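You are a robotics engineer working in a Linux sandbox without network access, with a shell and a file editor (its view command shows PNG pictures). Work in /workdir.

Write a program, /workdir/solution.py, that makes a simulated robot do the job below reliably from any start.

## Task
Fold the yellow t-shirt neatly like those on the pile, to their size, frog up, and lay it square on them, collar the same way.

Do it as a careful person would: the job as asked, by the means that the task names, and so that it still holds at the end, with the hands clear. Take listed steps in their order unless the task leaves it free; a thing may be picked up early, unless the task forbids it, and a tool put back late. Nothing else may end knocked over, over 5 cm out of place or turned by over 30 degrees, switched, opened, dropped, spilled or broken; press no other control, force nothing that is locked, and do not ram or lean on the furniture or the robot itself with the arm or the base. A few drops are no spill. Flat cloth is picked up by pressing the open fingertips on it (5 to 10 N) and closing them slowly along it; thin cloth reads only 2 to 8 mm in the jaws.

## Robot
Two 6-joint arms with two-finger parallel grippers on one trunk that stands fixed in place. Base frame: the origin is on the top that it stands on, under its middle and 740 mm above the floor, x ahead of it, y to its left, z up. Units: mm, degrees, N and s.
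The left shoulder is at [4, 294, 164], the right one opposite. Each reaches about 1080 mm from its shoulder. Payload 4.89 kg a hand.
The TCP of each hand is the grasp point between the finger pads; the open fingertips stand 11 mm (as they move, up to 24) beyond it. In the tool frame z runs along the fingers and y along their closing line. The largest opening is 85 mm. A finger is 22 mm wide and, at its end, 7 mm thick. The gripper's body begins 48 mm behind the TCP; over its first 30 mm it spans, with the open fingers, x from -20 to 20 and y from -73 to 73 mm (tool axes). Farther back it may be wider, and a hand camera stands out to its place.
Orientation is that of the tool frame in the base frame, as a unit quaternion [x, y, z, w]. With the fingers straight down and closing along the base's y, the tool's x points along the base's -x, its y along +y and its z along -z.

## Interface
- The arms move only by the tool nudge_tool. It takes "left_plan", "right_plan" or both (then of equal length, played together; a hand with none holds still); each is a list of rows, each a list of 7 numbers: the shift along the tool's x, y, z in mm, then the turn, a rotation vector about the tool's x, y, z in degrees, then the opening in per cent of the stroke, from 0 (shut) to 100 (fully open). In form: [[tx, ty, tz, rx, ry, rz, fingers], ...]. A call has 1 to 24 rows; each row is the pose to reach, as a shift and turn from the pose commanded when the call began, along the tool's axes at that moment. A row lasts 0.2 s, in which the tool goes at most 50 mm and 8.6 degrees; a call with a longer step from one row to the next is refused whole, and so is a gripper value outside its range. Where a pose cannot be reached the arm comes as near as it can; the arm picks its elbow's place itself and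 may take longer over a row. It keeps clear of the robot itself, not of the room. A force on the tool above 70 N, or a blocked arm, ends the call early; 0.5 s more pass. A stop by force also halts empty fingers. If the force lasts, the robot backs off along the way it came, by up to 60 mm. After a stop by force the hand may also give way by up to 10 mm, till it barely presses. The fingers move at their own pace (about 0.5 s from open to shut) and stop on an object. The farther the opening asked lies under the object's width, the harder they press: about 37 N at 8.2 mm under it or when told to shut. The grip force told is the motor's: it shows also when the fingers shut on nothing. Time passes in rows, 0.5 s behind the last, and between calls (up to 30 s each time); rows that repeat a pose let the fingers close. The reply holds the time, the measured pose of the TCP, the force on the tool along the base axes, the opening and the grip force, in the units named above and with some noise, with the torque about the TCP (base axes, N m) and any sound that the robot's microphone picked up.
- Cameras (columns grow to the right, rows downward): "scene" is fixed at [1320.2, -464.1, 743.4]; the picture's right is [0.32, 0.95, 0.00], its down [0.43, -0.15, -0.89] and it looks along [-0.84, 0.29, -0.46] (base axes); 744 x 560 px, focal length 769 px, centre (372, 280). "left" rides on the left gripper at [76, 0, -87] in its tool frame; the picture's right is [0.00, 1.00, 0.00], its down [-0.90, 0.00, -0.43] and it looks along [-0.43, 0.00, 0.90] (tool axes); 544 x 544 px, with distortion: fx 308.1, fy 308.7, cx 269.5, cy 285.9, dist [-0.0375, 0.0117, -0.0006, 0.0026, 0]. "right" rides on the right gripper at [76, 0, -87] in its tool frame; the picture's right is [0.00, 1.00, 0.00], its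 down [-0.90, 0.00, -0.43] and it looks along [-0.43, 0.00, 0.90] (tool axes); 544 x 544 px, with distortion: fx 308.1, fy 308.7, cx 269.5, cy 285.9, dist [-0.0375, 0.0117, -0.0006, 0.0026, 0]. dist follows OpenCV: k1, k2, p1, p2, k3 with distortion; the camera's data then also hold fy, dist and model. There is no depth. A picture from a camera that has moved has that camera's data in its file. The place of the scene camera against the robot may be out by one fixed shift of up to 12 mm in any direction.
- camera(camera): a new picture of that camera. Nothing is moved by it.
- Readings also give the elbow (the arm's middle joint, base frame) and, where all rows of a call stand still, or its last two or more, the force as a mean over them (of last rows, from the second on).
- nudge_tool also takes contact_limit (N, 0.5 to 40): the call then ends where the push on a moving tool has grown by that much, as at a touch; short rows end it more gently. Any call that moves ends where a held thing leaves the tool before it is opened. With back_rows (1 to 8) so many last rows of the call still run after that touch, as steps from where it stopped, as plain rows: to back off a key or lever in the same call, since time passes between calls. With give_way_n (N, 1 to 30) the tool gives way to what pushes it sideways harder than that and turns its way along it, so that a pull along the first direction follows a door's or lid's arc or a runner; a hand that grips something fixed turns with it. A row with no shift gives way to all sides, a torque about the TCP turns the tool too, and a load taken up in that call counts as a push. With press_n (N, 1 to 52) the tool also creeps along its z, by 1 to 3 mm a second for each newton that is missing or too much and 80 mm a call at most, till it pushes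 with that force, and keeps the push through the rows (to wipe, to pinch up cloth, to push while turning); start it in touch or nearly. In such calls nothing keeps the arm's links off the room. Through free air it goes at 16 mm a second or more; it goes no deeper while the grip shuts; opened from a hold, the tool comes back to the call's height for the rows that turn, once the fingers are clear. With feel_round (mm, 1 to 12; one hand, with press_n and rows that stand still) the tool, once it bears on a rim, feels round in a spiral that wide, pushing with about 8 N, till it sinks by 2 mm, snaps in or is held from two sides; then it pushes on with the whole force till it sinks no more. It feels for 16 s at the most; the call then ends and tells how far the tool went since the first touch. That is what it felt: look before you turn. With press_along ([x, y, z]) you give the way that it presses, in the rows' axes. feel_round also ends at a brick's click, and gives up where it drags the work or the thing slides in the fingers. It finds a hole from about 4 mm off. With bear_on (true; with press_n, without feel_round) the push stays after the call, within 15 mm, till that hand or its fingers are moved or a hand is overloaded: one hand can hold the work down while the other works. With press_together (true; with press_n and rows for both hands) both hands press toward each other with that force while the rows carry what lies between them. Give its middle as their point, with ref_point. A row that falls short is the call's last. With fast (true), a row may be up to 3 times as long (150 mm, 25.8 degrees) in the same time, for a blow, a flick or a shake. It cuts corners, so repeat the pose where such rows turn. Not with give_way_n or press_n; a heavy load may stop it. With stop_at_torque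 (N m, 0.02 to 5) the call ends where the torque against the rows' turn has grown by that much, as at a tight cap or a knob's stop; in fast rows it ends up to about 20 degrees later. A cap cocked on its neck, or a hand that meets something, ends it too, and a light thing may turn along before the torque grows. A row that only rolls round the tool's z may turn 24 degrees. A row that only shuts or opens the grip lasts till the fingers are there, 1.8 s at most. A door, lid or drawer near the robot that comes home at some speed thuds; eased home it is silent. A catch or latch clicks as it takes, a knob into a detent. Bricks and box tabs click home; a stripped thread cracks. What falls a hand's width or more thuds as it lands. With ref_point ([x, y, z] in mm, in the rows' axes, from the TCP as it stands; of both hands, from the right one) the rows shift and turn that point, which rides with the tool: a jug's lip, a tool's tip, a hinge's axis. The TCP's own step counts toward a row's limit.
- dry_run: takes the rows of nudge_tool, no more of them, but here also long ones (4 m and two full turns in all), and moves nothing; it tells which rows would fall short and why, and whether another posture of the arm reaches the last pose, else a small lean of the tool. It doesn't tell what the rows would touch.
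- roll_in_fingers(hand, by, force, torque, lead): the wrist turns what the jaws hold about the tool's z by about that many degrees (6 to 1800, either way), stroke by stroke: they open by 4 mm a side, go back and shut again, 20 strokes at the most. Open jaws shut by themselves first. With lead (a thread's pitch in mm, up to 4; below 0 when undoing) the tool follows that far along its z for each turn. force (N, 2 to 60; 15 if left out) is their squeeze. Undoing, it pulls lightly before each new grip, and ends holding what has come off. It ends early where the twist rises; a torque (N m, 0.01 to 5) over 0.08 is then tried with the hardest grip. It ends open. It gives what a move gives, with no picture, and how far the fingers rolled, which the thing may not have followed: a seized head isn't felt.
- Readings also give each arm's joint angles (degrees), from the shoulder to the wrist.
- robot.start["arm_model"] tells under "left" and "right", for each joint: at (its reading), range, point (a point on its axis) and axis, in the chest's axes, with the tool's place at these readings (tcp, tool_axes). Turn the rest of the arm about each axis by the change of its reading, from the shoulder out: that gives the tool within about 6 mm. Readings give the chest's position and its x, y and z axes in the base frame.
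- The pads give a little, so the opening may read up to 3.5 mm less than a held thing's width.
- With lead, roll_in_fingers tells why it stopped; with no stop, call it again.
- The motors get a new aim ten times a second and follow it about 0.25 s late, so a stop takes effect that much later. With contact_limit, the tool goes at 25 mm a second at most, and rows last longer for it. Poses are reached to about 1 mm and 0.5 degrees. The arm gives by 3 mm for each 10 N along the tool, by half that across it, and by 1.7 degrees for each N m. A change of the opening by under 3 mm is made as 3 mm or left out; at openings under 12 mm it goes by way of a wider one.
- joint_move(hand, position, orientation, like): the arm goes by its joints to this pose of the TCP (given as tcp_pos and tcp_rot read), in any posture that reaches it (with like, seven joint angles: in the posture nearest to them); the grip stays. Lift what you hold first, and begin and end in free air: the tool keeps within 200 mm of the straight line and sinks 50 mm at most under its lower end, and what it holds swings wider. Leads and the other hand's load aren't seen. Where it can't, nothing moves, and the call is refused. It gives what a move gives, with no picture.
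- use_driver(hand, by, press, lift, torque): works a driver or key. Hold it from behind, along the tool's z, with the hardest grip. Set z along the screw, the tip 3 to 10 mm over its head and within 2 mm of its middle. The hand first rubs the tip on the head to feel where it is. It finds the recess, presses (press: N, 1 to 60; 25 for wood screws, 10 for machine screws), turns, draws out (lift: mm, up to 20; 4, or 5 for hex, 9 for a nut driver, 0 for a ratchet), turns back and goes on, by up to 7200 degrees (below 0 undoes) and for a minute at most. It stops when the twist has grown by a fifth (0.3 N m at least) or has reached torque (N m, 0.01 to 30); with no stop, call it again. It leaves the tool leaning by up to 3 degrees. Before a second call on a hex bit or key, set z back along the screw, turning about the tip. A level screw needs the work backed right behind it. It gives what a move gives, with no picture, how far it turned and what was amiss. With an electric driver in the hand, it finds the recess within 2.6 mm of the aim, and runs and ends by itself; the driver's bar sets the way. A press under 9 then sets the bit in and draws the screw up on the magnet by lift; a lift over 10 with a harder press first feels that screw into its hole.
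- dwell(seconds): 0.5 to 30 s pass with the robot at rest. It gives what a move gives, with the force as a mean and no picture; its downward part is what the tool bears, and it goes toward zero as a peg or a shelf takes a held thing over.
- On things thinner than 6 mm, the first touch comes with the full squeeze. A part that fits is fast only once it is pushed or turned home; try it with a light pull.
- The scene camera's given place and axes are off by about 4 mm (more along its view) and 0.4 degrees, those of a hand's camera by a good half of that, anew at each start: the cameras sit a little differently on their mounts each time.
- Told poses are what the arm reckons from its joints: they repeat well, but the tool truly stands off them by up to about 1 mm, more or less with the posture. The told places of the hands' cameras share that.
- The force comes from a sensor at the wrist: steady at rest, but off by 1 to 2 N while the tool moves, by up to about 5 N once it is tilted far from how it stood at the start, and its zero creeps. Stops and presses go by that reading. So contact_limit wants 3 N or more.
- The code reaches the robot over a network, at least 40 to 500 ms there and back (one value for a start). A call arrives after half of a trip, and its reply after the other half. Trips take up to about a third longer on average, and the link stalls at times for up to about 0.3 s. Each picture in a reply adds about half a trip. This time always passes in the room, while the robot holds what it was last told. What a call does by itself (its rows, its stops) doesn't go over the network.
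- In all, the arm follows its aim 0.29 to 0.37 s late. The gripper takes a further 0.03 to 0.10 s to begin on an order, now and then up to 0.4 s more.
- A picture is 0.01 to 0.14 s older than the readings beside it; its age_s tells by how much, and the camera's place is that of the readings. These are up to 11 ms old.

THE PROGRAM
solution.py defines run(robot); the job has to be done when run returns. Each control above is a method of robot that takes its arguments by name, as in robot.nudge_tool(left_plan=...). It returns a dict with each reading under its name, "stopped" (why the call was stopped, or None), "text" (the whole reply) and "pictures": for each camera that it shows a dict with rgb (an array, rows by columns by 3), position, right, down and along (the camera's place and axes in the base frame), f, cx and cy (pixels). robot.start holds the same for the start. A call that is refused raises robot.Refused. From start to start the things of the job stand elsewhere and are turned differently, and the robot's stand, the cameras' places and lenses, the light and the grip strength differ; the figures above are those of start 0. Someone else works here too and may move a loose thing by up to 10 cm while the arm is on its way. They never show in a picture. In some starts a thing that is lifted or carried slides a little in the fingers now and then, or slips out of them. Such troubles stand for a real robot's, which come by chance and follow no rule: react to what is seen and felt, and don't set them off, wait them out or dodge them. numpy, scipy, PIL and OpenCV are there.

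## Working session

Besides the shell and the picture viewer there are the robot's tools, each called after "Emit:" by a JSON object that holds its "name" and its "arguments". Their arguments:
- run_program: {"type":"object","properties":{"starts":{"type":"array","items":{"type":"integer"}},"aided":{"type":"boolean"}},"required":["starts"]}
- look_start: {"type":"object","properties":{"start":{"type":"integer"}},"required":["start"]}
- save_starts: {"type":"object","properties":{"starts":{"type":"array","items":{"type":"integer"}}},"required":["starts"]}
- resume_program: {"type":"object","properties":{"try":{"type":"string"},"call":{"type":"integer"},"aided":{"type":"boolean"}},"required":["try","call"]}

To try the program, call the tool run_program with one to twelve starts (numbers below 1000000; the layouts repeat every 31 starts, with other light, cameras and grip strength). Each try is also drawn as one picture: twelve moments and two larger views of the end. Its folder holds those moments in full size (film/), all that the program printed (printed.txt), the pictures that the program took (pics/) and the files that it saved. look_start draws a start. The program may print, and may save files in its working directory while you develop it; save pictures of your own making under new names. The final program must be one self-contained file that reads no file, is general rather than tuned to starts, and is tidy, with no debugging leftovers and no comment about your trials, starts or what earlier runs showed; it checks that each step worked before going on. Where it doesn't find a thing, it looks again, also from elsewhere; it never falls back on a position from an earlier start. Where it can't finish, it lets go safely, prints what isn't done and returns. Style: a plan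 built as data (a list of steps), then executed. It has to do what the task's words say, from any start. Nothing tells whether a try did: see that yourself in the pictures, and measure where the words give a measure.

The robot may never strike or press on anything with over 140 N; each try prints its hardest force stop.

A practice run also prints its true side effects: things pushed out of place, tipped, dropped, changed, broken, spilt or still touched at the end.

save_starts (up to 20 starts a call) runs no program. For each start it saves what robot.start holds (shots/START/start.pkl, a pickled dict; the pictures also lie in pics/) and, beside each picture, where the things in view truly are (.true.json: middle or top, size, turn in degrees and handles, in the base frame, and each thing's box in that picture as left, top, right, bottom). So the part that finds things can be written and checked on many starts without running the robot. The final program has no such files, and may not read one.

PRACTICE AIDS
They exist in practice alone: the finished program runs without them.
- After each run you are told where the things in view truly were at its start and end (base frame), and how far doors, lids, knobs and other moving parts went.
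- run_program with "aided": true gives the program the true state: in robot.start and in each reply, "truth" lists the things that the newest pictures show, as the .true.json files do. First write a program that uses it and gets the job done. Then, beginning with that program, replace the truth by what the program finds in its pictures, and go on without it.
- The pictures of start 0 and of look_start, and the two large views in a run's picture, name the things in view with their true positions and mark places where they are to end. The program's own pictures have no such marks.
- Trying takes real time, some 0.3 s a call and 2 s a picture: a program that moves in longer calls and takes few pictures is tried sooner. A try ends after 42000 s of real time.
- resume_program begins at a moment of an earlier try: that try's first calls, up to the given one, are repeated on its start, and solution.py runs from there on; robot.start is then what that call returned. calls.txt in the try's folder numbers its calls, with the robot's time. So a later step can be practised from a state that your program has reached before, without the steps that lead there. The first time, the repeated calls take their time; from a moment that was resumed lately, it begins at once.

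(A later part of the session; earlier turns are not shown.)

```bash
cd /workdir && cat dev/job.py
```

```text
# ---------------------------------------------------------------- the job

def note(*text):
    pass


def eye_over(xy, height, tilt=12.0):
    """The hand's pose that puts its camera over a place."""
    return Way(at(xy, height) - tool_axes(0.0, (tilt, 0.0))[0] @ [76, 0, -87 - TIP], 0.0, STROKE, (tilt, 0.0), slack=15)


class Job:
    variant = 0

    def __init__(self, robot):
        self.arms = Arms(robot)
        self.pile = self.view = self.shirt = self.body = None
        self.edge = 550.0
        self.side = 1.0
        self.moves = []
        self.travel = None

    # ---- looking

    @property
    def near(self):
        return HANDS[int(self.side > 0)]

    @property
    def far(self):
        return HANDS[int(self.side < 0)]

    def parking(self):
        x, y = self.pile.middle
        return {self.near: eye_over((440, -150 * self.side), 665),
                self.far: eye_over((np.clip(x + 20, 290, 440), self.side * np.clip(abs(y), 270, 320)), 520)}

    def survey(self):
        for x, y in ((400, 240), (320, 300), (470, 180)):
            self.arms.travel({hand: [eye_over((x, y * SIDE[hand]), 560)] for hand in HANDS})
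            views = [TopView(self.arms.picture(hand), 4.0) for hand in HANDS]
            piles = [pile for pile in (find_pile(view, 42.0) for view in views) if pile]
            if piles:
                self.pile, self.pile_frog = piles[0]
                self.side = np.sign(self.pile.middle[1])
                self.edge = min(view.far_edge() for view in views)
                note("pile", self.pile, "edge", self.edge)
                return True
        return False

    def off_pile(self, view):
        corners = self.pile.corners(8)
        shape = np.concatenate([view.shifted(corners, z) for z in (0, self.pile.height)])
        return view.cloth & ~paint(cv2.convexHull(shape.astype(np.float32))[:, 0])

    def look(self):
        poses = self.parking()
        self.arms.travel({hand: [pose] for hand, pose in poses.items()})
        found = find_pile(TopView(self.arms.picture(self.far), 4.0), self.pile.height)
        if found and np.linalg.norm(found[0].middle - self.pile.middle) < 130:
            self.pile, self.pile_frog = found
        self.view = TopView(self.arms.picture(self.near), 4.0)
        for last in (False, False, True):
            parts = pieces(ndimage.binary_opening(self.off_pile(self.view), iterations=2), 4000)
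            self.shirt = parts[0] if parts else None
            if last or parts and self.view.shows_all_of(self.shirt):
                break
            x, y = GRID[grow(self.shirt, 5) & ~self.view.seen].mean(0) if parts else (250, 0)
            eye = np.clip(x + 60, 280, 620), -self.side * np.clip(-self.side * y, 0, 300)
            self.arms.travel({self.near: [eye_over(eye, 480)], self.far: [poses[self.far]]})
            self.view.add(TopView(self.arms.picture(self.near), 4.0))
        if self.shirt is None:
            raise Setback("the shirt is not in sight")

    def shows(self, colour):
        return (colour & self.shirt).sum() * PX ** 2 > 150

    # ---- room on the table

    def place_for(self, half, angle, spread, x_wanted):
        """The pose near this heading in which a shape (half of it, along and across) lies best on the free table."""
        shape = np.r_[half, np.multiply(half, [1, -1])]
        options = []
        middles = np.stack(np.meshgrid(np.arange(250, 500, 10), -self.side * np.arange(0, 320, 10)), -1).reshape(-1, 1, 2)
        for turn in np.arange(-spread, spread + 1, 5):
            points = middles + Box(np.zeros(2), angle + turn, 0, 0).point(*shape.T)
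            x, y = points[..., 0], np.abs(points[..., 1])
            over = [35 - self.pile.distance(points), x - self.edge + 15, (y - 420) / 2,
                    (200 - np.hypot(x - 60, y - 420)) / 2, (150 - np.hypot(x, y)) / 2]
            cost = sum(np.maximum(part, 0).max(1) ** 2 for part in over) + 0.5 * turn ** 2
            cost += 0.01 * middles[:, 0, 1] ** 2 + 0.03 * (middles[:, 0, 0] - x_wanted) ** 2
            options.append((cost.min(), middles[cost.argmin(), 0].astype(float), angle + turn))
        _, middle, angle = min(options, key=lambda option: option[0])
        note("place", middle, angle)
        return middle, direction(angle)

    def folding_heading(self):
        """The collar's heading for folding: away from that of the pile, since the shirt is turned over onto it."""
        return 0.0 if abs(wrap(self.pile.angle)) > 90 else 180.0

    # ---- carrying

    def take(self, choices, hands=HANDS):
        """Pinches the first of these sets of grips that the arms have room for; returns each hand's route."""
        parking = self.parking()
        tried = []
        for grips in choices:
            tried.append(assign(grips, parking, hands))
            if tried[-1][0] > -3:
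                break
        room, chosen = max(tried, key=lambda option: option[0], default=(-np.inf, {}))
        note("take %d room %.0f" % (len(tried), room), {h: (g.spot, round(y)) for h, (g, y) in chosen.items()})
        if room < -15:
            raise Setback("the arms cannot reach a carry")
        self.arms.travel({hand: chosen[hand][0].approach(chosen[hand][1]) if hand in chosen else [parking[hand]] * 2
                          for hand in HANDS})
        self.pinch(chosen, 3)
        if not all(self.arms.holds(hand) for hand in chosen):
            raise Setback("a pinch came up empty")
        return {hand: grip.onward(yaw) for hand, (grip, yaw) in chosen.items()}

    def pinch(self, hands, holds):
        self.arms.send({hand: np.array([self.arms.pose[hand].vector()] * holds + [replace(self.arms.pose[hand], opening=0.0).vector()])
                        for hand in hands}, press_n=PRESS)

    def let_go(self):
        paths = {}
        for hand in HANDS:
            way = self.arms.here(hand)
            if way.opening < 10 and way.tip[2] > 80:
                way = replace(way, tip=at(way.tip, 80), slack=45)
            paths[hand] = [way, replace(way, opening=50), replace(way, tip=at(way.tip, max(way.tip[2], 130)), opening=50, slack=45)]
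        self.arms.send(self.arms.plan(paths)[0])

    # ---- spreading

    def lay_by_one(self, tip):
        spot, closing = tip_grip(self.shirt, tip)
        middle, travel = self.place_for([[-270, 60], [-150, 80], [0, 90], [200, 0]], -90 * self.side, 30, 400)
        turn = np.clip(wrap(heading(travel) - closing + 90, 180), -45, 45)
        route = laying(spot, middle + 200 * travel, travel, 460, turn, -10)
        self.arms.move(self.take([[Grip(spot, closing, route, top=10)]], [self.near]))

    def lay_by_two(self, grips, sites, length, widest):
        """Hangs the shirt between two pinches, draws it taut and lays it down at a site (end, travel, turn, lean)."""
        spots, closings = zip(*grips)
        line = unit(spots[0] - spots[1])
        span = np.linalg.norm(spots[0] - spots[1]) - sum(take_up(closing, line) for closing in closings) / 2
        routes = self.take([Grip(spot, closing, route) for spot, closing, route in zip(spots, closings, between(
            spots, laying(np.mean(spots, 0), end, travel, length, turn, 40, lean), span))] for end, travel, turn, lean in sites)
        if widest > span + 12:
            outward = unit(routes["left"][3].tip - routes["right"][3].tip)
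            taut = {hand: replace(route[3], tip=route[3].tip + SIDE[hand] * outward * (widest - span) / 2)
                    for hand, route in routes.items()}
            self.arms.move({hand: route[:4] + [taut[hand]] for hand, route in routes.items()}, upto=4)
            self.arms.move({hand: [replace(way, lean=self.arms.pose[hand].lean, slack=9, speed=5)]
                            for hand, way in taut.items()}, contact_limit=3.5)
            gained = np.linalg.norm(self.arms.pose["left"].tip - self.arms.pose["right"].tip) - 4 - span
            note("span", span, "gained", gained)
            routes = {hand: [replace(way, tip=way.tip + SIDE[hand] * outward * gained / 2) for way in route[4:]]
                      for hand, route in routes.items()}
        self.arms.move(routes)

    def lay_by_ends(self, tips):
        middle, travel = self.place_for([[165, 220], [60, 200], [0, 145], [-80, 145], [-165, 145]], 0.0, 20, 430)
        turn = wrap(heading(across(travel)) - heading(tips[0] - tips[1]), 180)
        sites = [(middle + 165 * travel, travel, turn, 0.0), (middle + 165 * travel, travel, wrap(turn + 180), 0.0)]
        self.lay_by_two([tip_grip(self.shirt, tip) for tip in tips], sites[:1 + (abs(turn) > 50)], 335, 430)

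    def lay_by_hem(self, corners):
        """Lays the shirt face down by its hem: with the collar as for folding, or else a quarter turn nearer to that."""
        axis = across(unit(corners[1] - corners[0]))
        short = ((outline(self.shirt) - corners[0]) @ axis).max() < 375
        face_up = self.shows(self.view.water) or short != self.shows(self.view.frog)
        note("face up", face_up)
        sites = []
        for collar, spread in ((self.folding_heading(), 25), (90 * self.side, 15), (-90 * self.side, 15)):
            middle, toward = self.place_for(SHIRT - [SHIRT_LENGTH / 2, 0], collar, spread, 400)
            turn = wrap(heading(toward) - heading(axis) + 180 * face_up)
            if abs(turn) < 135:
                sites.append((middle - 200 * toward, -toward, turn, 40.0 * face_up))
        self.lay_by_two([tip_grip(self.shirt, corner) for corner in corners], sites, 425, 255)

    def spread(self):
        """One more move toward a shirt that lies flat."""
        body, off = find_body(self.shirt)
        hem = find_hem(self.view, self.shirt)
        rim = outline(self.shirt)
        ends = farthest_pair(self.shirt)
        last = self.moves[-1] if self.moves else None
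        note("body", body, "off %.0f" % off, "hem", hem, "ends", ends, "area", self.shirt.sum() * PX ** 2)
        if body and body.length > 370 and off < 15:
            hem = [rim[(rim @ direction(body.angle + turn)).argmax()] for turn in (135, -135)]
        if hem:
            move = "hem", self.lay_by_hem, hem
        elif last == "ends":
            deepest = rim[((rim - ends[0]) @ across(unit(ends[1] - ends[0]))).__abs__().argmax()]
            move = "deepest", self.lay_by_ends, (deepest, rim[np.linalg.norm(rim - deepest, axis=1).argmax()])
        elif last not in (None, "deepest") and np.linalg.norm(ends[0] - ends[1]) > 320:
            move = "ends", self.lay_by_ends, ends
        else:
            move = "one", self.lay_by_one, rim[np.linalg.norm(rim - GRID[self.shirt].mean(0), axis=1).argmax()]
        name, action, where = move
        note("MOVE", name)
        self.moves.append(None)
        action(where)
        self.moves[-1] = name

    def lies_flat(self):
        body, off = find_body(self.shirt)
        if body is None or self.shows(self.view.frog) or abs(wrap(body.angle - self.folding_heading())) > 45:
            return False
        aside = body.local(outline(self.shirt))[:, 1]
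        note("flat?", body, "off %.1f" % off, "sleeves", aside.min(), aside.max())
        self.body = body
        return body.length > 405 and off < 12

    # ---- folding

    def edge_fold(self, outside, inward, crease, loss, rest, **pinch):
        """The grip that takes an edge, met on the way in from outside, and turns it over a crease."""
        grip, held = edge_grip(self.shirt, outside, inward, **pinch)
        end = held + inward * (2 * (crease - held) @ inward - loss)
        return replace(grip, route=folding(grip.spot, end, rest, first=grip.lean))

    def fold_side(self, sign):
        body = self.body
        inward = -sign * across(direction(body.angle))
        along, aside = body.local(outline(self.shirt)).T
        hem = along[(sign * aside > 105) & (sign * aside < 140)].min()
        cuff = np.where(along > 40, sign * aside + 0.4 * along, 0).argmax()
        half = self.pile.width / 2
        grips = [self.edge_fold(body.point(hem + 14, sign * 200), inward, body.point(0.0, sign * (half - 10)), 0.0, 6.0),
                 self.edge_fold(body.point(min(along[cuff], body.length / 2 - 105), sign * 280), inward,
                                body.point(0.0, sign * half), 0.0, 6.0 + 6 * (sign < 0), least=6.0)]
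        self.arms.move(self.take([grips]))

    def overhang(self, sign):
        """How far the shirt stands out beyond the line of this side's fold."""
        along, aside = self.body.local(outline(self.shirt)).T
        profile = [np.max(sign * aside[np.abs(along - a) < 10], initial=0) - self.pile.width / 2 for a in np.arange(-190, 200, 47)]
        note("profile", sign, np.array(profile))
        return max(profile)

    def sides(self, first, last):
        """Where the shirt's two sides run, across the body, between two places along it."""
        along, aside = self.body.local(outline(self.shirt)).T
        within = (along > first) & (along < last)
        return np.median(aside[within & (aside > 30)]), np.median(aside[within & (aside < -30)])

    def fold_half(self):
        body = self.body
        axis = direction(body.angle)
        along = body.local(outline(self.shirt))[:, 0]
        sides = self.sides(along.min() + 15, along.min() + 55)
        note("hem sides", sides)
        self.arms.move(self.take([[
            self.edge_fold(body.point(along.min() - 20, side - sign * 19), axis, body.point(along.max() - 213), 20.0, 16.0, least=6.0, top=8.0)
            for side, sign in zip(sides, (1, -1))]]))

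    def lay_on_pile(self, opening=50.0, tilt=10.0):
        body, pile = self.body, self.pile
        inward, travel = -direction(body.angle), direction(pile.angle)
        along, aside = body.local(outline(self.shirt)).T
        fold, neck = np.median(along[(np.abs(aside) < 60) & (along < along.min() + 50)]), along.max()
        sides = self.sides(neck - 110, neck - 50)
        grips, held = zip(*(edge_grip(self.shirt, body.point(neck + 20, np.mean(sides) + sign * 66), inward, 5.0, tilt, opening, 6.0)
                            for sign in (1, -1)))
        spots = [grip.spot for grip in grips]
        length = body.local(np.mean(held, 0))[0] - fold
        note("packet", fold, neck, sides, length)
        turn = wrap(pile.angle - heading(inward))
        foot = pile.point(-(neck - fold) / 2 + 18)
        start, z, lean = np.mean(spots, 0), pile.height, 58 * travel
        lifted = start + inward * length * 0.8
        route = [Way(at(start + inward * 15, 45), 0.0, 0.0, speed=25), Way(at(start + inward * 55, length * 0.75), 0.0, 0.0, speed=30),
                 Way(at(lifted, length + z + 35), 0.0, 0.0, speed=30),
                 Way(at((lifted + foot) / 2, length + z + 45), turn / 2, 0.0, speed=32),
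                 Way(at(foot - travel * 10, length + z + 35), turn, 0.0, speed=22), Way(at(foot, length + z + 2), turn, 0.0, speed=15)]
        route += [Way(at(foot + travel * length * far, z + 12 * far + length * high), turn, 0.0, lean * part, 120, speed=25)
                  for far, high, part in ((0.35, 0.8, 0.4), (0.75, 0.42, 0.8))]
        end = foot + travel * length
        route += [Way(at(end, z + 6), turn, 0.0, lean, 120, speed=20), Way(at(end, z + 5), turn, 30.0, lean, 120),
                  Way(at(end + travel * 75, z + 10), turn, 30.0, lean, 120, speed=25), Way(at(end + travel * 75, z + 80), turn, 30.0)]
        routes = between(spots, route, np.linalg.norm(spots[0] - spots[1]))
        routes = self.take([[replace(grip, route=route) for grip, route in zip(grips, routes)]])
        self.arms.move(routes, upto=3)
        self.arms.picture("scene")
        self.arms.move({hand: route[3:] for hand, route in routes.items()})
```

```bash
cd /workdir && cat dev/devwrap.py dev/rx.py dev/r2.py dev/r3.py; cat /tmp/t.py; cat dev/why.py; cat dev/fake.py
```

```text
import time, json
np.set_printoptions(precision=1, suppress=True, linewidth=200)
def note(*a):
    with open('log.txt','a') as f: print(*a,file=f)
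class Logged:
    def __init__(s,robot): s.r=robot; s.start=robot.start; s.Refused=robot.Refused; s.n=0; s.t=robot.start.get('t',0)
    def nudge_tool(s,**kw):
        t0=time.time(); s.n+=1; o=s.r.nudge_tool(**kw)
        hs=[h for h in HANDS if h+'_plan' in kw]
        note(f"#{s.n} t={o['t']:.1f} (+{o['t']-s.t:.1f}) real={time.time()-t0:.0f} rows={len(kw[hs[0]+'_plan'])}",{k:v for k,v in kw.items() if not k.endswith('plan')} or '',o['stopped'] or '')
        s.t=o['t']
        for h in hs:
            ax=Rotation.from_quat(o[h+'_tcp_rot']).as_matrix(); y,l=yaw_and_lean(ax)
            note(f"      {h} tip {np.array(o[h+'_tcp_pos'])+TIP*ax[:,2]} yaw {y:.0f} lean {l} F {o[h+'_force']} w {o[h+'_gripper_width']} gf {o[h+'_finger_force']}")
        return o
    def dwell(s,**kw):
        s.n+=1; note(f'#{s.n} dwell'); return s.r.dwell(**kw)
    def camera(s,**kw):
        s.n+=1; o=s.r.camera(**kw)
        tr=[x for x in o.get('truth',[]) or [] if x['name']=='yellow t-shirt']
        note(f"#{s.n} pic {kw['camera']}",json.dumps({k:v for k,v in tr[0].items() if k in('own_corners','lies_open','neck','top_z','centre','corners')}) if tr else '')
        return o
def which(robot):
    k=np.r_[robot.start['left_tcp_pos'],robot.start['right_tcp_pos']]
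    return min(KEYS,key=lambda n:np.abs(k-KEYS[n]).sum())
def attempt(job,f,*a):
    try: f(*a); ok=True
    except Setback as e:
        note('setback',e); job.let_go(); ok=False
    job.look(); job.arms.picture('scene'); return ok
def finish(job,f,*a):
    try: f(*a)
    except Setback as e: note('setback',e); job.let_go()
    job.arms.travel({h:[w] for h,w in job.parking().items()})
    for c in (job.far,job.near,'scene'): job.arms.picture(c)
def job27(robot):
    note('wall',time.time())
    job=Job(Logged(robot)); job.pile=Box(np.array([416.3,206.1]),165.,209.,181.,42.); job.edge=689.; job.side=1.
    job.body=Box(np.array([420.8,-109.4]),-9.45,430.,312.)
    job.look(); return job
def inspect(job,tag):
    note('INSPECT',tag)
    p=job.pile; a=across(direction(p.angle)); a=a*np.sign(a[1]*job.side)
    w=Way(at(p.point(40.)-a*150,100),wrap(heading(a)),85.,-a*42,slack=9)
    park=job.parking()
    job.arms.travel({job.near:[w],job.far:[park[job.far]]})
    for c in (job.far,job.near): job.arms.picture(c)
def touch(job,along,aside,z,stroke,opening=0.):
    p=job.pile; t=direction(p.angle)
    yaw=wrap(p.angle-90)
    paths={}
    for sign in (1,-1):
        s=p.point(along,sign*aside); hand=HANDS[int(s[1]<p.point(along)[1])]
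        y=wrap(p.angle-90,180); y=y if abs(wrap(y+90*SIDE[hand]))<90 else wrap(y+180)
        paths[hand]=[Way(at(s,130),y,opening),Way(at(s,p.height+z),y,opening,speed=15),Way(at(s+t*stroke,p.height+z),y,opening,speed=10),Way(at(s+t*stroke,130),y,opening,speed=25)]
    job.arms.travel({h:w[:1] for h,w in paths.items()})
    job.arms.move({h:w[1:3] for h,w in paths.items()})
    job.arms.move({h:w[3:] for h,w in paths.items()})
def attempt(job,f,*a):
    try: f(*a); ok=True
    except Setback as e:
        note('setback',e); job.let_go(); ok=False
    job.look(); return ok
def run(robot):
    n=which(robot); note('start',n,time.time())
    job=Job(Logged(robot)); job.variant=[0,1,3,5,6,10,15,18,21,22,26,27].index(n)
    note('variant',job.variant)
    try:
        job.survey(); job.look()
        for k in range(7):
            attempt(job,job.spread)
            if job.lies_flat() or (job.moves[-1]=='shoulders' and job.moves.count('shoulders')>1 and job.body): break
        else:
            print('not flat',job.moves); return
        print(job.moves)
        for sign in (1,-1):
            note('STEP side',sign)
            attempt(job,job.fold_side,sign) or attempt(job,job.fold_side,sign); job.overhang(sign)
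        note('STEP half'); attempt(job,job.fold_half) or attempt(job,job.fold_half)
        note('STEP pile')
        try: job.lay_on_pile()
        except Setback as e: note('setback',e); job.let_go()
        job.arms.travel({h:[w] for h,w in job.parking().items()})
        for c in ('left','right','scene'): job.arms.picture(c)
    except (Setback,robot.Refused) as e:
        note('END',repr(e)); print('END',repr(e))
    note('wall',time.time())
def run(robot):
    job=job27(robot)
    note('STEP pile'); job.lay_on_pile()
    inspect(job,'laid')
    touch(job,85,62,14,0); inspect(job,'patted')
    touch(job,70,66,13,20); inspect(job,'stroked')
    note('wall',time.time())
import sys; sys.path.insert(0,'/workdir/dev')
from fake import *
from why import why
np.set_printoptions(precision=0,suppress=True,linewidth=250)
S=src("core.py","vision.py","handle.py","job.py")
out=[]; V_='-v' in sys.argv
S.note=lambda *a: out.append(' '.join(map(str,a)))
def play(self,plan,**o):
    rows,room,c=plan
    if room<0: out.append('ROOM %.0f %s %s'%(room,o,{h:r[-1,:4] for h,r in rows.items()})+(why(S,rows) if V_ else ''))
    self.send(rows,**o)
S.Arms.play=play
oa=S.assign
def assign(*a):
    t=time.time(); r=oa(*a); out.append('r%.0f(%.1fs)'%(r[0],time.time()-t))
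    if r[0]<0 and V_:
        paths={h:g.approach(y)+g.onward(y) for h,(g,y) in r[1].items()}; n=len(next(iter(paths.values())))
        out.append(why(S,S.choose_leans(S.refine({h:paths.get(h,[a[1][h]]*n) for h in S.HANDS})[0])[0]))
    return r
S.assign=assign
class V:
    eye=np.array([425,0,600.]); 
    def placed(s,p,h): return p
for n,(p,sh,edge) in layouts().items():
    if p is None or (len(sys.argv)>1 and str(n) not in sys.argv[1:]): continue
    out.clear(); f=Fake(n); j=S.Job(f); t0=time.time(); j.variant=n; j.view=V(); j.view.water=j.view.frog=0; j.shows=lambda c: False
    j.arms.move({h:[S.eye_over((400,240*S.SIDE[h]),560)] for h in S.HANDS})
    j.pile=S.Box(np.array(p[:2],float),p[2],210,180,42); j.side=np.sign(p[1]); j.edge=edge
    def park(name): j.arms.travel({h:[w] for h,w in j.parking().items()}); out.append('| '+name)
    pf=j.place_for; last=[]
    def place(*a):
        r=pf(*a); last[:]=r[0],S.heading(r[1]); return r
    j.place_for=place
    full=lambda b: S.paint(S.shirt_points(b,np.r_[S.SHIRT,S.SHIRT[::-1]*[1,-1]]))
    def T(f,*a):
        try: f(*a)
        except S.Setback as e: out.append('SETBACK '+str(e))
    park('one'); j.shirt=S.paint(np.array(sh['corners'])[:,:2]); rim=S.outline(j.shirt)
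    T(j.lay_by_one,rim[np.linalg.norm(rim-sh['own_corners'][3][:2],axis=1).argmin()])
    park('ends'); b=S.Box(last[0],last[1],0,0); j.shirt=S.paint(b.point(np.array([-195,-100,215,-100]),np.array([0,80,0,-80])))
    T(j.lay_by_ends,S.farthest_pair(j.shirt)); park('hem')
    def at_end(rows=None):
        a,b=[j.arms.pose[h].tip[:2] for h in S.HANDS]; return (a+b)/2, S.across(S.unit(a-b))
    b=S.Box(last[0],last[1],330,302)
    for k in range(3):
        j.shirt=full(b); j.shows=lambda c,u=(k==0 and n%2==1),k=k: (u if c==1 else (not u and k==0)); j.view.water=1
        T(j.lay_by_hem,[b.point(-b.length/2,151),b.point(-b.length/2,-151)]); m,t=at_end()
        t=t*np.sign(t@(np.array([400,-j.side*80])-m)); b=S.Box(m+t*215,S.heading(t),428,302); park('hem')
        if abs(S.wrap(b.angle-j.folding_heading()))<45: break
    out.append('SIDES %s %.0f'%(b.middle,b.angle))
    j.body=b; j.shirt=full(b); T(j.fold_side,1); park(''); T(j.fold_side,-1); park('half')
    j.shirt=S.paint(S.Box(b.middle,b.angle,420,180).corners()); T(j.fold_half); park('pile')
    j.shirt=S.paint(S.Box(b.point(92.),b.angle,240,180).corners())
    j.pile_moved=lambda *a: np.zeros(2); j.lifted_whole=lambda *a: True
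    T(j.lay_on_pile); out.append('| smooth')
    if hasattr(j,'smooth'): T(j.smooth)
    park('')
    print(n,np.array(p),edge,'t=%.0f'%(f.o['t']),' '.join(o for o in out if not o.startswith(('span','strip','packet','take','face','place','hem sides'))),flush=True)
import numpy as np
NAMES='reach span radius roll wallE wallT table mast self'.split()
def why(S,poses):
    B={};txt=[]
    for h,P in poses.items():
        o=[S.arm_balls(h,v[:3],S.tool_axes(v[3],v[5:]),v[4]) for v in P]
        B[h]=np.concatenate([x[0] for x in o]); R=np.concatenate([x[1] for x in o])
        k,c=np.unravel_index(R.argmin(),R.shape); txt.append(f'{h[0]}:{NAMES[c]} {R.min():.0f} @{k}/{len(P)} {P[k].round()}')
    if len(B)==2:
        d=np.linalg.norm(B['left'][:,:,None]-B['right'][:,None],axis=-1)-S.RADII[:,None]-S.RADII-22
        k,a,b=np.unravel_index(d.argmin(),d.shape); txt.append(f'gap {d.min():.0f} balls {a},{b} @{k} {poses["left"][k].round()} {poses["right"][k].round()}')
    return '\n     '+'\n     '.join(txt)+'\n'
import sys; sys.path.insert(0,'/workdir/dev')
from ld import *
import numpy as np, cv2
from scipy.spatial.transform import Rotation as Rot
class Refused(Exception): pass
class Fake:
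    Refused=Refused
    def __init__(s,n):
        s.start=pickle.load(open(f'/workdir/shots/{n}/start.pkl','rb')); s.o=dict(s.start); s.o['t']=0.; s.o['stopped']=None; s.trace=[]
    def nudge_tool(s,**kw):
        o=dict(s.o)
        for h in ('left','right'):
            if h+'_plan' not in kw: continue
            P=np.array(kw[h+'_plan']); assert 1<=len(P)<=24
            Q=np.r_[np.zeros((1,6)),P[:,:6]]
            d=np.linalg.norm(np.diff(Q[:,:3],axis=0),axis=1); R=Rot.from_rotvec(Q[:,3:],degrees=True); a=np.degrees((R[:-1].inv()*R[1:]).magnitude())
            if d.max()>50 or a.max()>8.6: raise Refused(f'step {d.max():.1f} {a.max():.1f}')
            R0=Rot.from_quat(o[h+'_tcp_rot'])
            o[h+'_tcp_pos']=list(np.array(o[h+'_tcp_pos'])+R0.apply(P[-1,:3])); o[h+'_tcp_rot']=list((R0*R[-1]).as_quat())
            o[h+'_gripper_width']=max(3.,P[-1,6]*.85); n=len(P)
        o['t']+=0.2*n+0.7; s.o=o; return o
    def camera(s,camera): return {'pictures':{camera:None}}
def layouts():
    L={}
    known={0:(307,285,214),1:(163,-189,1),21:(286,-324,-31),22:(323,-313,-31),24:(254,-268,8),6:(284,313,202)}
    for n in range(31):
        T=[t for g in glob.glob(f'/workdir/shots/{n}/pics/*.true.json') for t in json.load(open(g))['things']]
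        p=[t for t in T if t['name'].startswith('folded')]; sh=[t for t in T if t['name']=='yellow t-shirt']
        p=(*p[0]['centre'][:2],p[0]['yaw']+90) if p else known.get(n)
        B=n in (1,2,12,15,16,17,21,22,24,29,30)
        edge=700 if B or n in(27,28) else 550 if n==26 else 600 if n in(5,7,20) else 645
        L[n]=(p,sh[0] if sh else None,edge)
    return L
if __name__=='__main__':
    for n,(p,s,e) in layouts().items(): print(n,p,s and s['centre'],e)
```

```bash
cd /workdir && python3 dev/fake.py; cat dev/ld.py dev/seq.py dev/show.py dev/onpile.py dev/body.py; time python3 /tmp/t.py
```

```text
0 (307, 285, 214) [414.0, -74.0, 26.0] 645
1 (163, -189, 1) [229.0, 79.0, 26.0] 700
2 None [210.0, 71.0, 26.0] 700
3 (342.0, 301.0, 160.0) [345.0, -120.0, 26.0] 645
4 (309.0, 293.0, 162.0) [410.0, -81.0, 26.0] 645
5 (372.0, 277.0, 175.0) [263.0, -110.0, 26.0] 600
6 (284, 313, 202) [366.0, -32.0, 26.0] 645
7 (212.0, 213.0, 155.0) [281.0, -149.0, 26.0] 600
8 (374.0, 317.0, 198.0) [418.0, -143.0, 26.0] 645
9 (462.0, 187.0, 180.0) [369.0, -109.0, 26.0] 645
10 (424.0, 325.0, 199.0) [388.0, -61.0, 26.0] 645
11 (403.0, 326.0, 196.0) [311.0, -60.0, 26.0] 645
12 (313.0, -224.0, 24.0) [249.0, 74.0, 26.0] 700
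13 (428.0, 215.0, 212.0) [368.0, -141.0, 26.0] 645
14 (403.0, 187.0, 174.0) [295.0, -72.0, 26.0] 645
15 (285.0, -206.0, 27.0) [246.0, 119.0, 26.0] 700
16 (216.0, -214.0, -23.0) [223.0, 47.0, 26.0] 700
17 None [226.0, 77.0, 26.0] 700
18 (415.0, 320.0, 193.0) [405.0, -146.0, 26.0] 645
19 (380.0, 233.0, 160.0) [416.0, -54.0, 26.0] 645
20 (268.0, 255.0, 196.0) [231.0, -95.0, 26.0] 600
21 (286, -324, -31) [293.0, 128.0, 26.0] 700
22 (323, -313, -31) [245.0, 144.0, 26.0] 700
23 (294.0, 189.0, 184.0) [414.0, -135.0, 26.0] 645
24 (254, -268, 8) [213.0, 144.0, 26.0] 700
25 (398.0, 250.0, 175.0) [376.0, -158.0, 26.0] 645
26 (330.0, 169.0, 203.0) [288.0, -64.0, 26.0] 550
27 (417.0, 209.0, 167.0) [417.0, -71.0, 26.0] 700
28 (435.0, 227.0, 163.0) [441.0, -152.0, 26.0] 700
29 (281.0, -239.0, -3.0) [239.0, 140.0, 26.0] 700
30 None [231.0, 51.0, 26.0] 700
import sys,glob,json,pickle,os,time; sys.path[:0]=['/workdir','/workdir/dev']
from vis0 import load, ortho
from montage import montage
def src(*names):
    g={}
    import types
    m=types.ModuleType('sol'); sys.modules['sol']=m
    exec(compile(''.join(open('/workdir/dev/'+n).read() for n in names),'sol','exec'),m.__dict__)
    return m
# seq.py cols runs... : ortho views of the shirt camera at every look, with the move that followed
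import sys,re; sys.path.insert(0,'/workdir/dev')
from ld import *
import numpy as np, cv2
def looks(d):
    out=[]
    for g in sorted(glob.glob(d+'/pics/*.png')):
        if 'scene' in g or '/000_' in g: continue
        c=json.load(open(g[:-4]+'.json'))
        if c['position'][2]>580: out.append(g)
    return out
def marks(d):
    m={}; n=0
    for l in open(d+'/log.txt'):
        r=re.match(r'#(\d+) pic',l)
        if r: n=int(r[1]); m[n]=dict(t='',g=[])
        elif l.startswith(('MOVE','STEP')): m[n]['t']+=' '+l[5:].strip()
        elif l.startswith('setback') and n: m[n]['t']+=' !'
        elif l.startswith('take'): m[n]['g']+=[(float(a),float(b),float(c)) for a,b,c in re.findall(r'array\(\[ *(-?[\d.]+) *, *(-?[\d.]+) *\]\), (-?\d+)',l)]
    return [m[k] for k in sorted(m)]
def allpics(d): return [g for g in sorted(glob.glob(d+'/pics/*.png')) if '/000_' not in g]
if __name__=='__main__':
    cols=int(sys.argv[1]); ims=[];lab=[]
    for d in sys.argv[2:]:
        d,*r=d.split(':'); L=looks(d); M=dict(zip(allpics(d),marks(d)))
        if r: L=L[int(r[0]):int(r[1]) if len(r)>1 else None]
        for g in L:
            c=load(g); y0=-460 if c['position'][1]<0 else -300
            im=ortho(c,x0=70,x1=690,y0=y0,y1=y0+760,s=2)[:,:,::-1].copy(); k=M.get(g,dict(t='',g=[]))
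            for x,y,yaw in k['g']:
                h=19.5*np.array([-np.sin(np.radians(yaw)),np.cos(np.radians(yaw))]); P=lambda q:(int((q[1]-y0)/2),int((q[0]-70)/2))
                cv2.line(im,P([x,y]-h),P([x,y]+h),(255,0,0),2)
            ims.append(im); lab.append(d.split('start')[1]+'/'+os.path.basename(g)[:3]+k['t'])
        while len(ims)%cols: ims.append(np.zeros_like(ims[0])); lab.append('')
    montage(ims,'/workdir/view/a.png',cols,min(380,1960//cols),lab)
# show.py run [x y half] : every look (shirt camera) zoomed, plus final views and scene crops
import sys; sys.path.insert(0,'/workdir/dev')
from ld import *
import numpy as np, cv2
S=src('core.py','vision.py')
d=sys.argv[1]; L=[g for g in sorted(glob.glob(d+'/pics/*.png'))]; skip=int(sys.argv[2]) if len(sys.argv)>2 else 0
hand=[g for g in L if 'scene' not in g]; top=[];lab=[]
looks=[g for g in hand[:-2] if load(g)['position'][2]>580][skip:]
px,py=(map(float,sys.argv[3:5]) if len(sys.argv)>4 else (416,206))
for g in looks:
    c=load(g); v=S.TopView(c,4.); m=[m for m in S.pieces(v.cloth,8000) if np.linalg.norm(S.GRID[m].mean(0)-[px,py])>120]
    if not m: continue
    p=S.GRID[m[0]]; x,y=(p.max(0)+p.min(0))/2; h=np.ptp(p,axis=0).max()/2+25
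    top.append(ortho(c,x0=x-h,x1=x+h,y0=y-h,y1=y+h,s=h/240)[:,:,::-1].copy()); lab.append(os.path.basename(g))
for g in hand[-2:]:
    top.append(ortho(load(g),x0=px-170,x1=px+170,y0=py-170,y1=py+170,s=170/240)[:,:,::-1].copy()); lab.append(os.path.basename(g))
for g in [g for g in L if 'scene' in g]:
    im=cv2.imread(g); hsv=cv2.cvtColor(im,cv2.COLOR_BGR2HSV); m=(hsv[...,0]>18)&(hsv[...,0]<35)&(hsv[...,1]>130); m[:170]=0
    r,c=np.nonzero(m); r,c=int(np.clip(np.median(r),190,370)),int(np.clip(np.median(c),190,554))
    top.append(im[r-190:r+190,c-190:c+190]); lab.append(os.path.basename(g))
montage(top,'/workdir/view/a.png',4,480,lab)
# onpile.py cols pic:x:y:angle:z ... : ortho in the pile's true frame with its nominal box
import sys; sys.path.insert(0,'/workdir/dev')
from ld import *
from vis0 import project
import numpy as np, cv2
S=src('core.py','vision.py')
def framed(g,x,y,ang,z,h=150,s=.5):
    c=load(g); b=S.Box(np.array([x,y]),ang,229,189)
    A,B=np.meshgrid(np.arange(h,-h,-s),np.arange(h,-h,-s),indexing='ij')
    uv=project(c,np.dstack([b.point(A,B),np.full_like(A,z)])).astype('f')
    im=cv2.remap(c['rgb'],uv[...,0],uv[...,1],cv2.INTER_CUBIC)[:,:,::-1].copy()
    for m,col in ((0,(255,0,0)),(25,(0,0,255)),(-25,(0,0,255))):
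        cv2.rectangle(im,(int((h-94.5-m)/s),int((h-114.5-m)/s)),(int((h+94.5+m)/s),int((h+114.5+m)/s)),col,1)
    return im
if __name__=='__main__':
    ims=[];lab=[]
    for a in sys.argv[2:]:
        g,*r=a.split(':'); ims.append(framed(g,*map(float,r))); lab.append(g[5:].replace('pics/',''))
    montage(ims,'view/a.png',int(sys.argv[1]),min(600,1950//int(sys.argv[1])),lab)
# body.py cols run:pic ... : ortho in the shirt's own frame
import sys; sys.path.insert(0,'/workdir/dev')
from ld import *
from vis0 import project
import numpy as np, cv2
S=src('core.py','vision.py')
def framed(g,b=None,along=(-245,245),aside=270,s=1.,z=4.):
    c=load(g)
    if b is None:
        v=S.TopView(c,4.); b=[x for x in (S.find_body(m)[0] for m in S.pieces(v.cloth,30000)) if x]
        b=b[0] if b else None
    if b is None: return np.zeros((100,100,3),'u1'),None
    A,B=np.meshgrid(np.arange(along[1],along[0],-s),np.arange(aside,-aside,-s),indexing='ij')
    P=b.point(A,B); uv=project(c,np.dstack([P,np.full_like(A,z)])).astype('f')
    return cv2.remap(c['rgb'],uv[...,0],uv[...,1],cv2.INTER_CUBIC)[:,:,::-1].copy(),b
if __name__=='__main__':
    ims=[];lab=[]
    for a in sys.argv[2:]:
        d,n=a.split(':'); g=glob.glob(f'runs/{d}/pics/{int(n):03d}_*.png')[0]
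        ims.append(framed(g)[0]); lab.append(a)
    montage(ims,'view/a.png',int(sys.argv[1]),min(540,1960//int(sys.argv[1])),lab)
0 [307 285 214] 645 t=118 | one r20(0.3s) | ends r8(1.1s) | hem r8(1.3s) | hem SIDES [410. -20.] 0 r22(0.3s) |  r14(0.3s) | half r15(0.5s) | pile r3(1.3s) | smooth | 
1 [ 163 -189    1] 700 t=114 | one r-8(0.2s) ROOM -24 {} {'left': array([400., 215.,  70., -90.])} | ends r11(1.1s) | hem r8(1.0s) | hem SIDES [400.  70.] 180 r9(0.3s) |  r12(0.3s) | half r10(0.5s) | pile r7(1.3s) | smooth | 
3 [342. 301. 160.] 645 t=113 | one r34(0.3s) | ends r9(1.1s) | hem r5(1.2s) | hem r10(1.4s) | hem SIDES [400. -40.] 0 r22(0.3s) |  r12(0.3s) | half r17(0.5s) ROOM -0 {} {'left': array([214.,  31.,   8., -90.]), 'right': array([ 214., -111.,    8.,   90.])} | pile r-49(1.2s) SETBACK the arms cannot reach a carry | smooth | 
4 [309. 293. 162.] 645 t=91 | one r12(0.3s) | ends r9(1.1s) | hem r14(1.4s) | hem SIDES [410.   0.] 0 r19(0.3s) |  r15(0.3s) | half r16(0.5s) | pile r-46(1.1s) SETBACK the arms cannot reach a carry | smooth | 
5 [372. 277. 175.] 600 t=136 | one r8(0.3s) | ends r11(1.0s) | hem r6(1.2s) | hem r10(1.3s) | hem SIDES [370. -90.] -5 r17(0.3s) |  r15(0.3s) ROOM -4 {} {'left': array([ 440., -311.,    5.,   -5.]), 'right': array([ 159., -201.,    5.,   -5.])} | half r18(0.5s) ROOM -6 {} {'left': array([190.,  -3.,   8., -95.]), 'right': array([ 178., -145.,    8.,   85.])} | pile r7(1.4s) | smooth | 
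6 [284 313 202] 645 t=115 | one r15(0.2s) | ends r13(1.1s) | hem r14(1.3s) | hem SIDES [400.   0.] -0 r10(0.3s) |  r9(0.3s) | half r16(0.5s) | pile r6(1.3s) | smooth | 
7 [212. 213. 155.] 600 t=117 | one r6(0.3s) ROOM -13 {} {'right': array([ 391., -214.,   70.,   85.])} | ends r11(1.1s) | hem r5(1.1s) | hem r13(1.4s) | hem SIDES [370. -90.] 5 r8(0.3s) |  r12(0.3s) | half r8(0.5s) ROOM -22 {} {'left': array([178., -35.,   8., -85.]), 'right': array([ 190., -177.,    8.,   95.])} | pile r-16(1.2s) SETBACK the arms cannot reach a carry | smooth | 
8 [374. 317. 198.] 645 t=116 | one r26(0.2s) | ends r11(1.1s) | hem r13(1.3s) | hem SIDES [400. -20.] -0 r17(0.3s) |  r15(0.3s) | half r16(0.5s) | pile r9(1.3s) | smooth | 
9 [462. 187. 180.] 645 t=135 | one r29(0.3s) | ends r9(1.1s) | hem r7(1.2s) | hem r8(1.4s) | hem SIDES [ 400. -150.] -15 r12(0.3s) |  r-10(0.3s) ROOM -10 {} {'left': array([ 431., -380.,    5.,  -15.]), 'right': array([ 172., -222.,    5.,  -15.])} | half r14(0.5s) ROOM -7 {} {'left': array([ 239.,  -33.,    8., -105.]), 'right': array([ 202., -170.,    8.,   75.])} | pile r11(1.3s) | smooth | 
10 [424. 325. 199.] 645 t=115 | one r25(0.3s) | ends r10(1.1s) | hem r11(1.4s) | hem SIDES [400. -30.] -0 r14(0.3s) |  r10(0.3s) | half r16(0.5s) | pile r11(1.3s) | smooth | 
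11 [403. 326. 196.] 645 t=134 | one r15(0.3s) | ends r9(1.1s) | hem r10(1.1s) | hem r12(1.3s) | hem SIDES [410. -20.] -0 r22(0.3s) |  r14(0.3s) | half r16(0.5s) | pile r11(1.3s) | smooth | 
12 [ 313. -224.   24.] 700 t=138 | one r21(0.3s) | ends r13(1.2s) | hem r7(1.4s) | hem r13(1.5s) | hem SIDES [390. 110.] 170 r21(0.3s) |  r15(0.3s) | half r10(0.5s) | pile r9(1.3s) | smooth | 
13 [428. 215. 212.] 645 t=136 | one r20(0.2s) | ends r11(1.1s) | hem r-2(1.2s) ROOM -2 {} {'left': array([ 517., -355.,   70., -135.]), 'right': array([ 263., -355.,   70.,  -45.])} | hem r6(1.4s) | hem SIDES [ 410. -110.] -5 r11(0.3s) |  r12(0.3s) | half r18(0.5s) ROOM -17 {} {'left': array([230., -23.,   8., -95.]), 'right': array([ 220., -165.,    8.,   85.])} | pile r9(1.3s) | smooth | 
14 [403. 187. 174.] 645 t=113 | one r11(0.2s) | ends r6(1.1s) | hem r10(1.4s) | hem SIDES [ 410. -120.] -10 r18(0.3s) |  r5(0.3s) | half r17(0.5s) ROOM -1 {} {'left': array([ 239.,  -17.,    8., -100.]), 'right': array([ 215., -157.,    8.,   80.])} | pile r9(1.2s) | smooth | 
15 [ 285. -206.   27.] 700 t=116 | one r10(0.3s) | ends r13(1.1s) | hem r8(1.0s) | hem SIDES [380. 140.] 170 r13(0.3s) |  r10(0.3s) | half r5(0.5s) | pile r16(1.4s) ROOM -6 {} {'left': array([ 214.,  236.,    6., -100.]), 'right': array([192., 106.,   6.,  80.])} | smooth | 
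16 [ 216. -214.  -23.] 700 t=136 | one r10(0.2s) ROOM -5 {} {'left': array([420., 235.,  70., -90.])} | ends r10(1.1s) | hem r9(1.3s) | hem r10(1.4s) | hem SIDES [440.  40.] -175 r22(0.3s) |  r15(0.3s) | half r14(0.5s) | pile r6(1.3s) | smooth | 
18 [415. 320. 193.] 645 t=114 | one r16(0.2s) | ends r9(1.1s) | hem r14(1.3s) | hem SIDES [410. -30.] -0 r21(0.3s) |  r13(0.3s) | half r16(0.5s) | pile r13(1.3s) | smooth | 
19 [380. 233. 160.] 645 t=136 | one r13(0.3s) | ends r10(1.1s) | hem r11(1.2s) | hem r11(1.4s) | hem SIDES [390. -90.] -5 r10(0.3s) |  r9(0.3s) | half r18(0.5s) ROOM -6 {} {'left': array([210.,  -3.,   8., -95.]), 'right': array([ 198., -145.,    8.,   85.])} | pile r7(1.2s) | smooth | 
20 [268. 255. 196.] 600 t=120 | one r8(0.3s) | ends r12(1.1s) | hem r9(1.3s) | hem SIDES [370. -30.] -0 r15(0.3s) |  r12(0.3s) | half r14(0.5s) | pile r6(1.2s) | smooth | 
21 [ 286 -324  -31] 700 t=114 | one r12(0.2s) | ends r14(1.1s) | hem r9(1.0s) | hem SIDES [400.  50.] -180 r17(0.3s) |  r15(0.3s) | half r10(0.5s) | pile r4(1.4s) | smooth | 
22 [ 323 -313  -31] 700 t=136 | one r16(0.3s) | ends r9(1.1s) | hem r10(1.4s) | hem r10(1.4s) | hem SIDES [420.  70.] -180 r19(0.3s) |  r15(0.3s) | half r10(0.5s) | pile r7(1.3s) | smooth | 
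23 [294. 189. 184.] 645 t=135 | one r20(0.3s) | ends r14(1.1s) | hem r10(1.2s) | hem r11(1.4s) | hem SIDES [ 410. -100.] 0 r17(0.3s) |  r15(0.3s) | half r17(0.5s) ROOM -5 {} {'left': array([224., -29.,   8., -90.]), 'right': array([ 224., -171.,    8.,   90.])} | pile r5(1.2s) | smooth | 
24 [ 254 -268    8] 700 t=135 | one r6(0.3s) | ends r11(1.1s) | hem r8(1.4s) | hem r10(1.4s) | hem SIDES [430.  40.] -170 r20(0.3s) |  r15(0.3s) | half r15(0.5s) | pile r-7(1.4s) ROOM -7 {} {'right': array([406., -31., 257., 100.]), 'left': array([384.,  99., 257., -80.])} ROOM -7 {} {'right': array([ 413., -312.,  122.,   98.]), 'left': array([ 395., -181.,  122.,  -82.])} | smooth | 
25 [398. 250. 175.] 645 t=132 | one r13(0.2s) | ends r15(1.0s) | hem r7(1.1s) | hem r12(1.4s) | hem SIDES [400. -60.] -10 r15(0.3s) |  r10(0.3s) | half r11(0.5s) | pile r10(1.2s) | smooth | 
26 [330. 169. 203.] 550 t=92 | one r9(0.2s) | ends r8(1.1s) | hem r9(1.4s) | hem SIDES [ 320. -130.] -10 r12(0.3s) |  r-27(0.3s) SETBACK the arms cannot reach a carry | half r-35(0.5s) SETBACK the arms cannot reach a carry | pile r11(1.4s) | smooth | 
27 [417. 209. 167.] 700 t=133 | one r17(0.3s) | ends r10(1.1s) | hem r-1(1.2s) ROOM -1 {} {'left': array([ 528., -355.,   70., -136.]), 'right': array([ 272., -355.,   70.,  -45.])} | hem r12(1.4s) | hem SIDES [ 410. -100.] -10 r13(0.3s) |  r14(0.3s) | half r15(0.5s) | pile r9(1.2s) | smooth | 
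28 [435. 227. 163.] 700 t=113 | one r11(0.2s) | ends r9(1.1s) | hem r10(1.3s) | hem SIDES [420. -89.] -10 r21(0.3s) |  r14(0.3s) | half r18(0.5s) ROOM -1 {} {'left': array([ 249.,   13.,    8., -100.]), 'right': array([ 226., -127.,    8.,   80.])} | pile r8(1.1s) | smooth | 
29 [ 281. -239.   -3.] 700 t=114 | one r9(0.2s) | ends r8(1.0s) | hem r7(1.1s) | hem SIDES [400. 120.] 175 r15(0.3s) |  r12(0.3s) | half r10(0.5s) | pile r8(1.3s) | smooth | 
real	3m35.518s
user	3m34.769s
sys	0m0.958s
```

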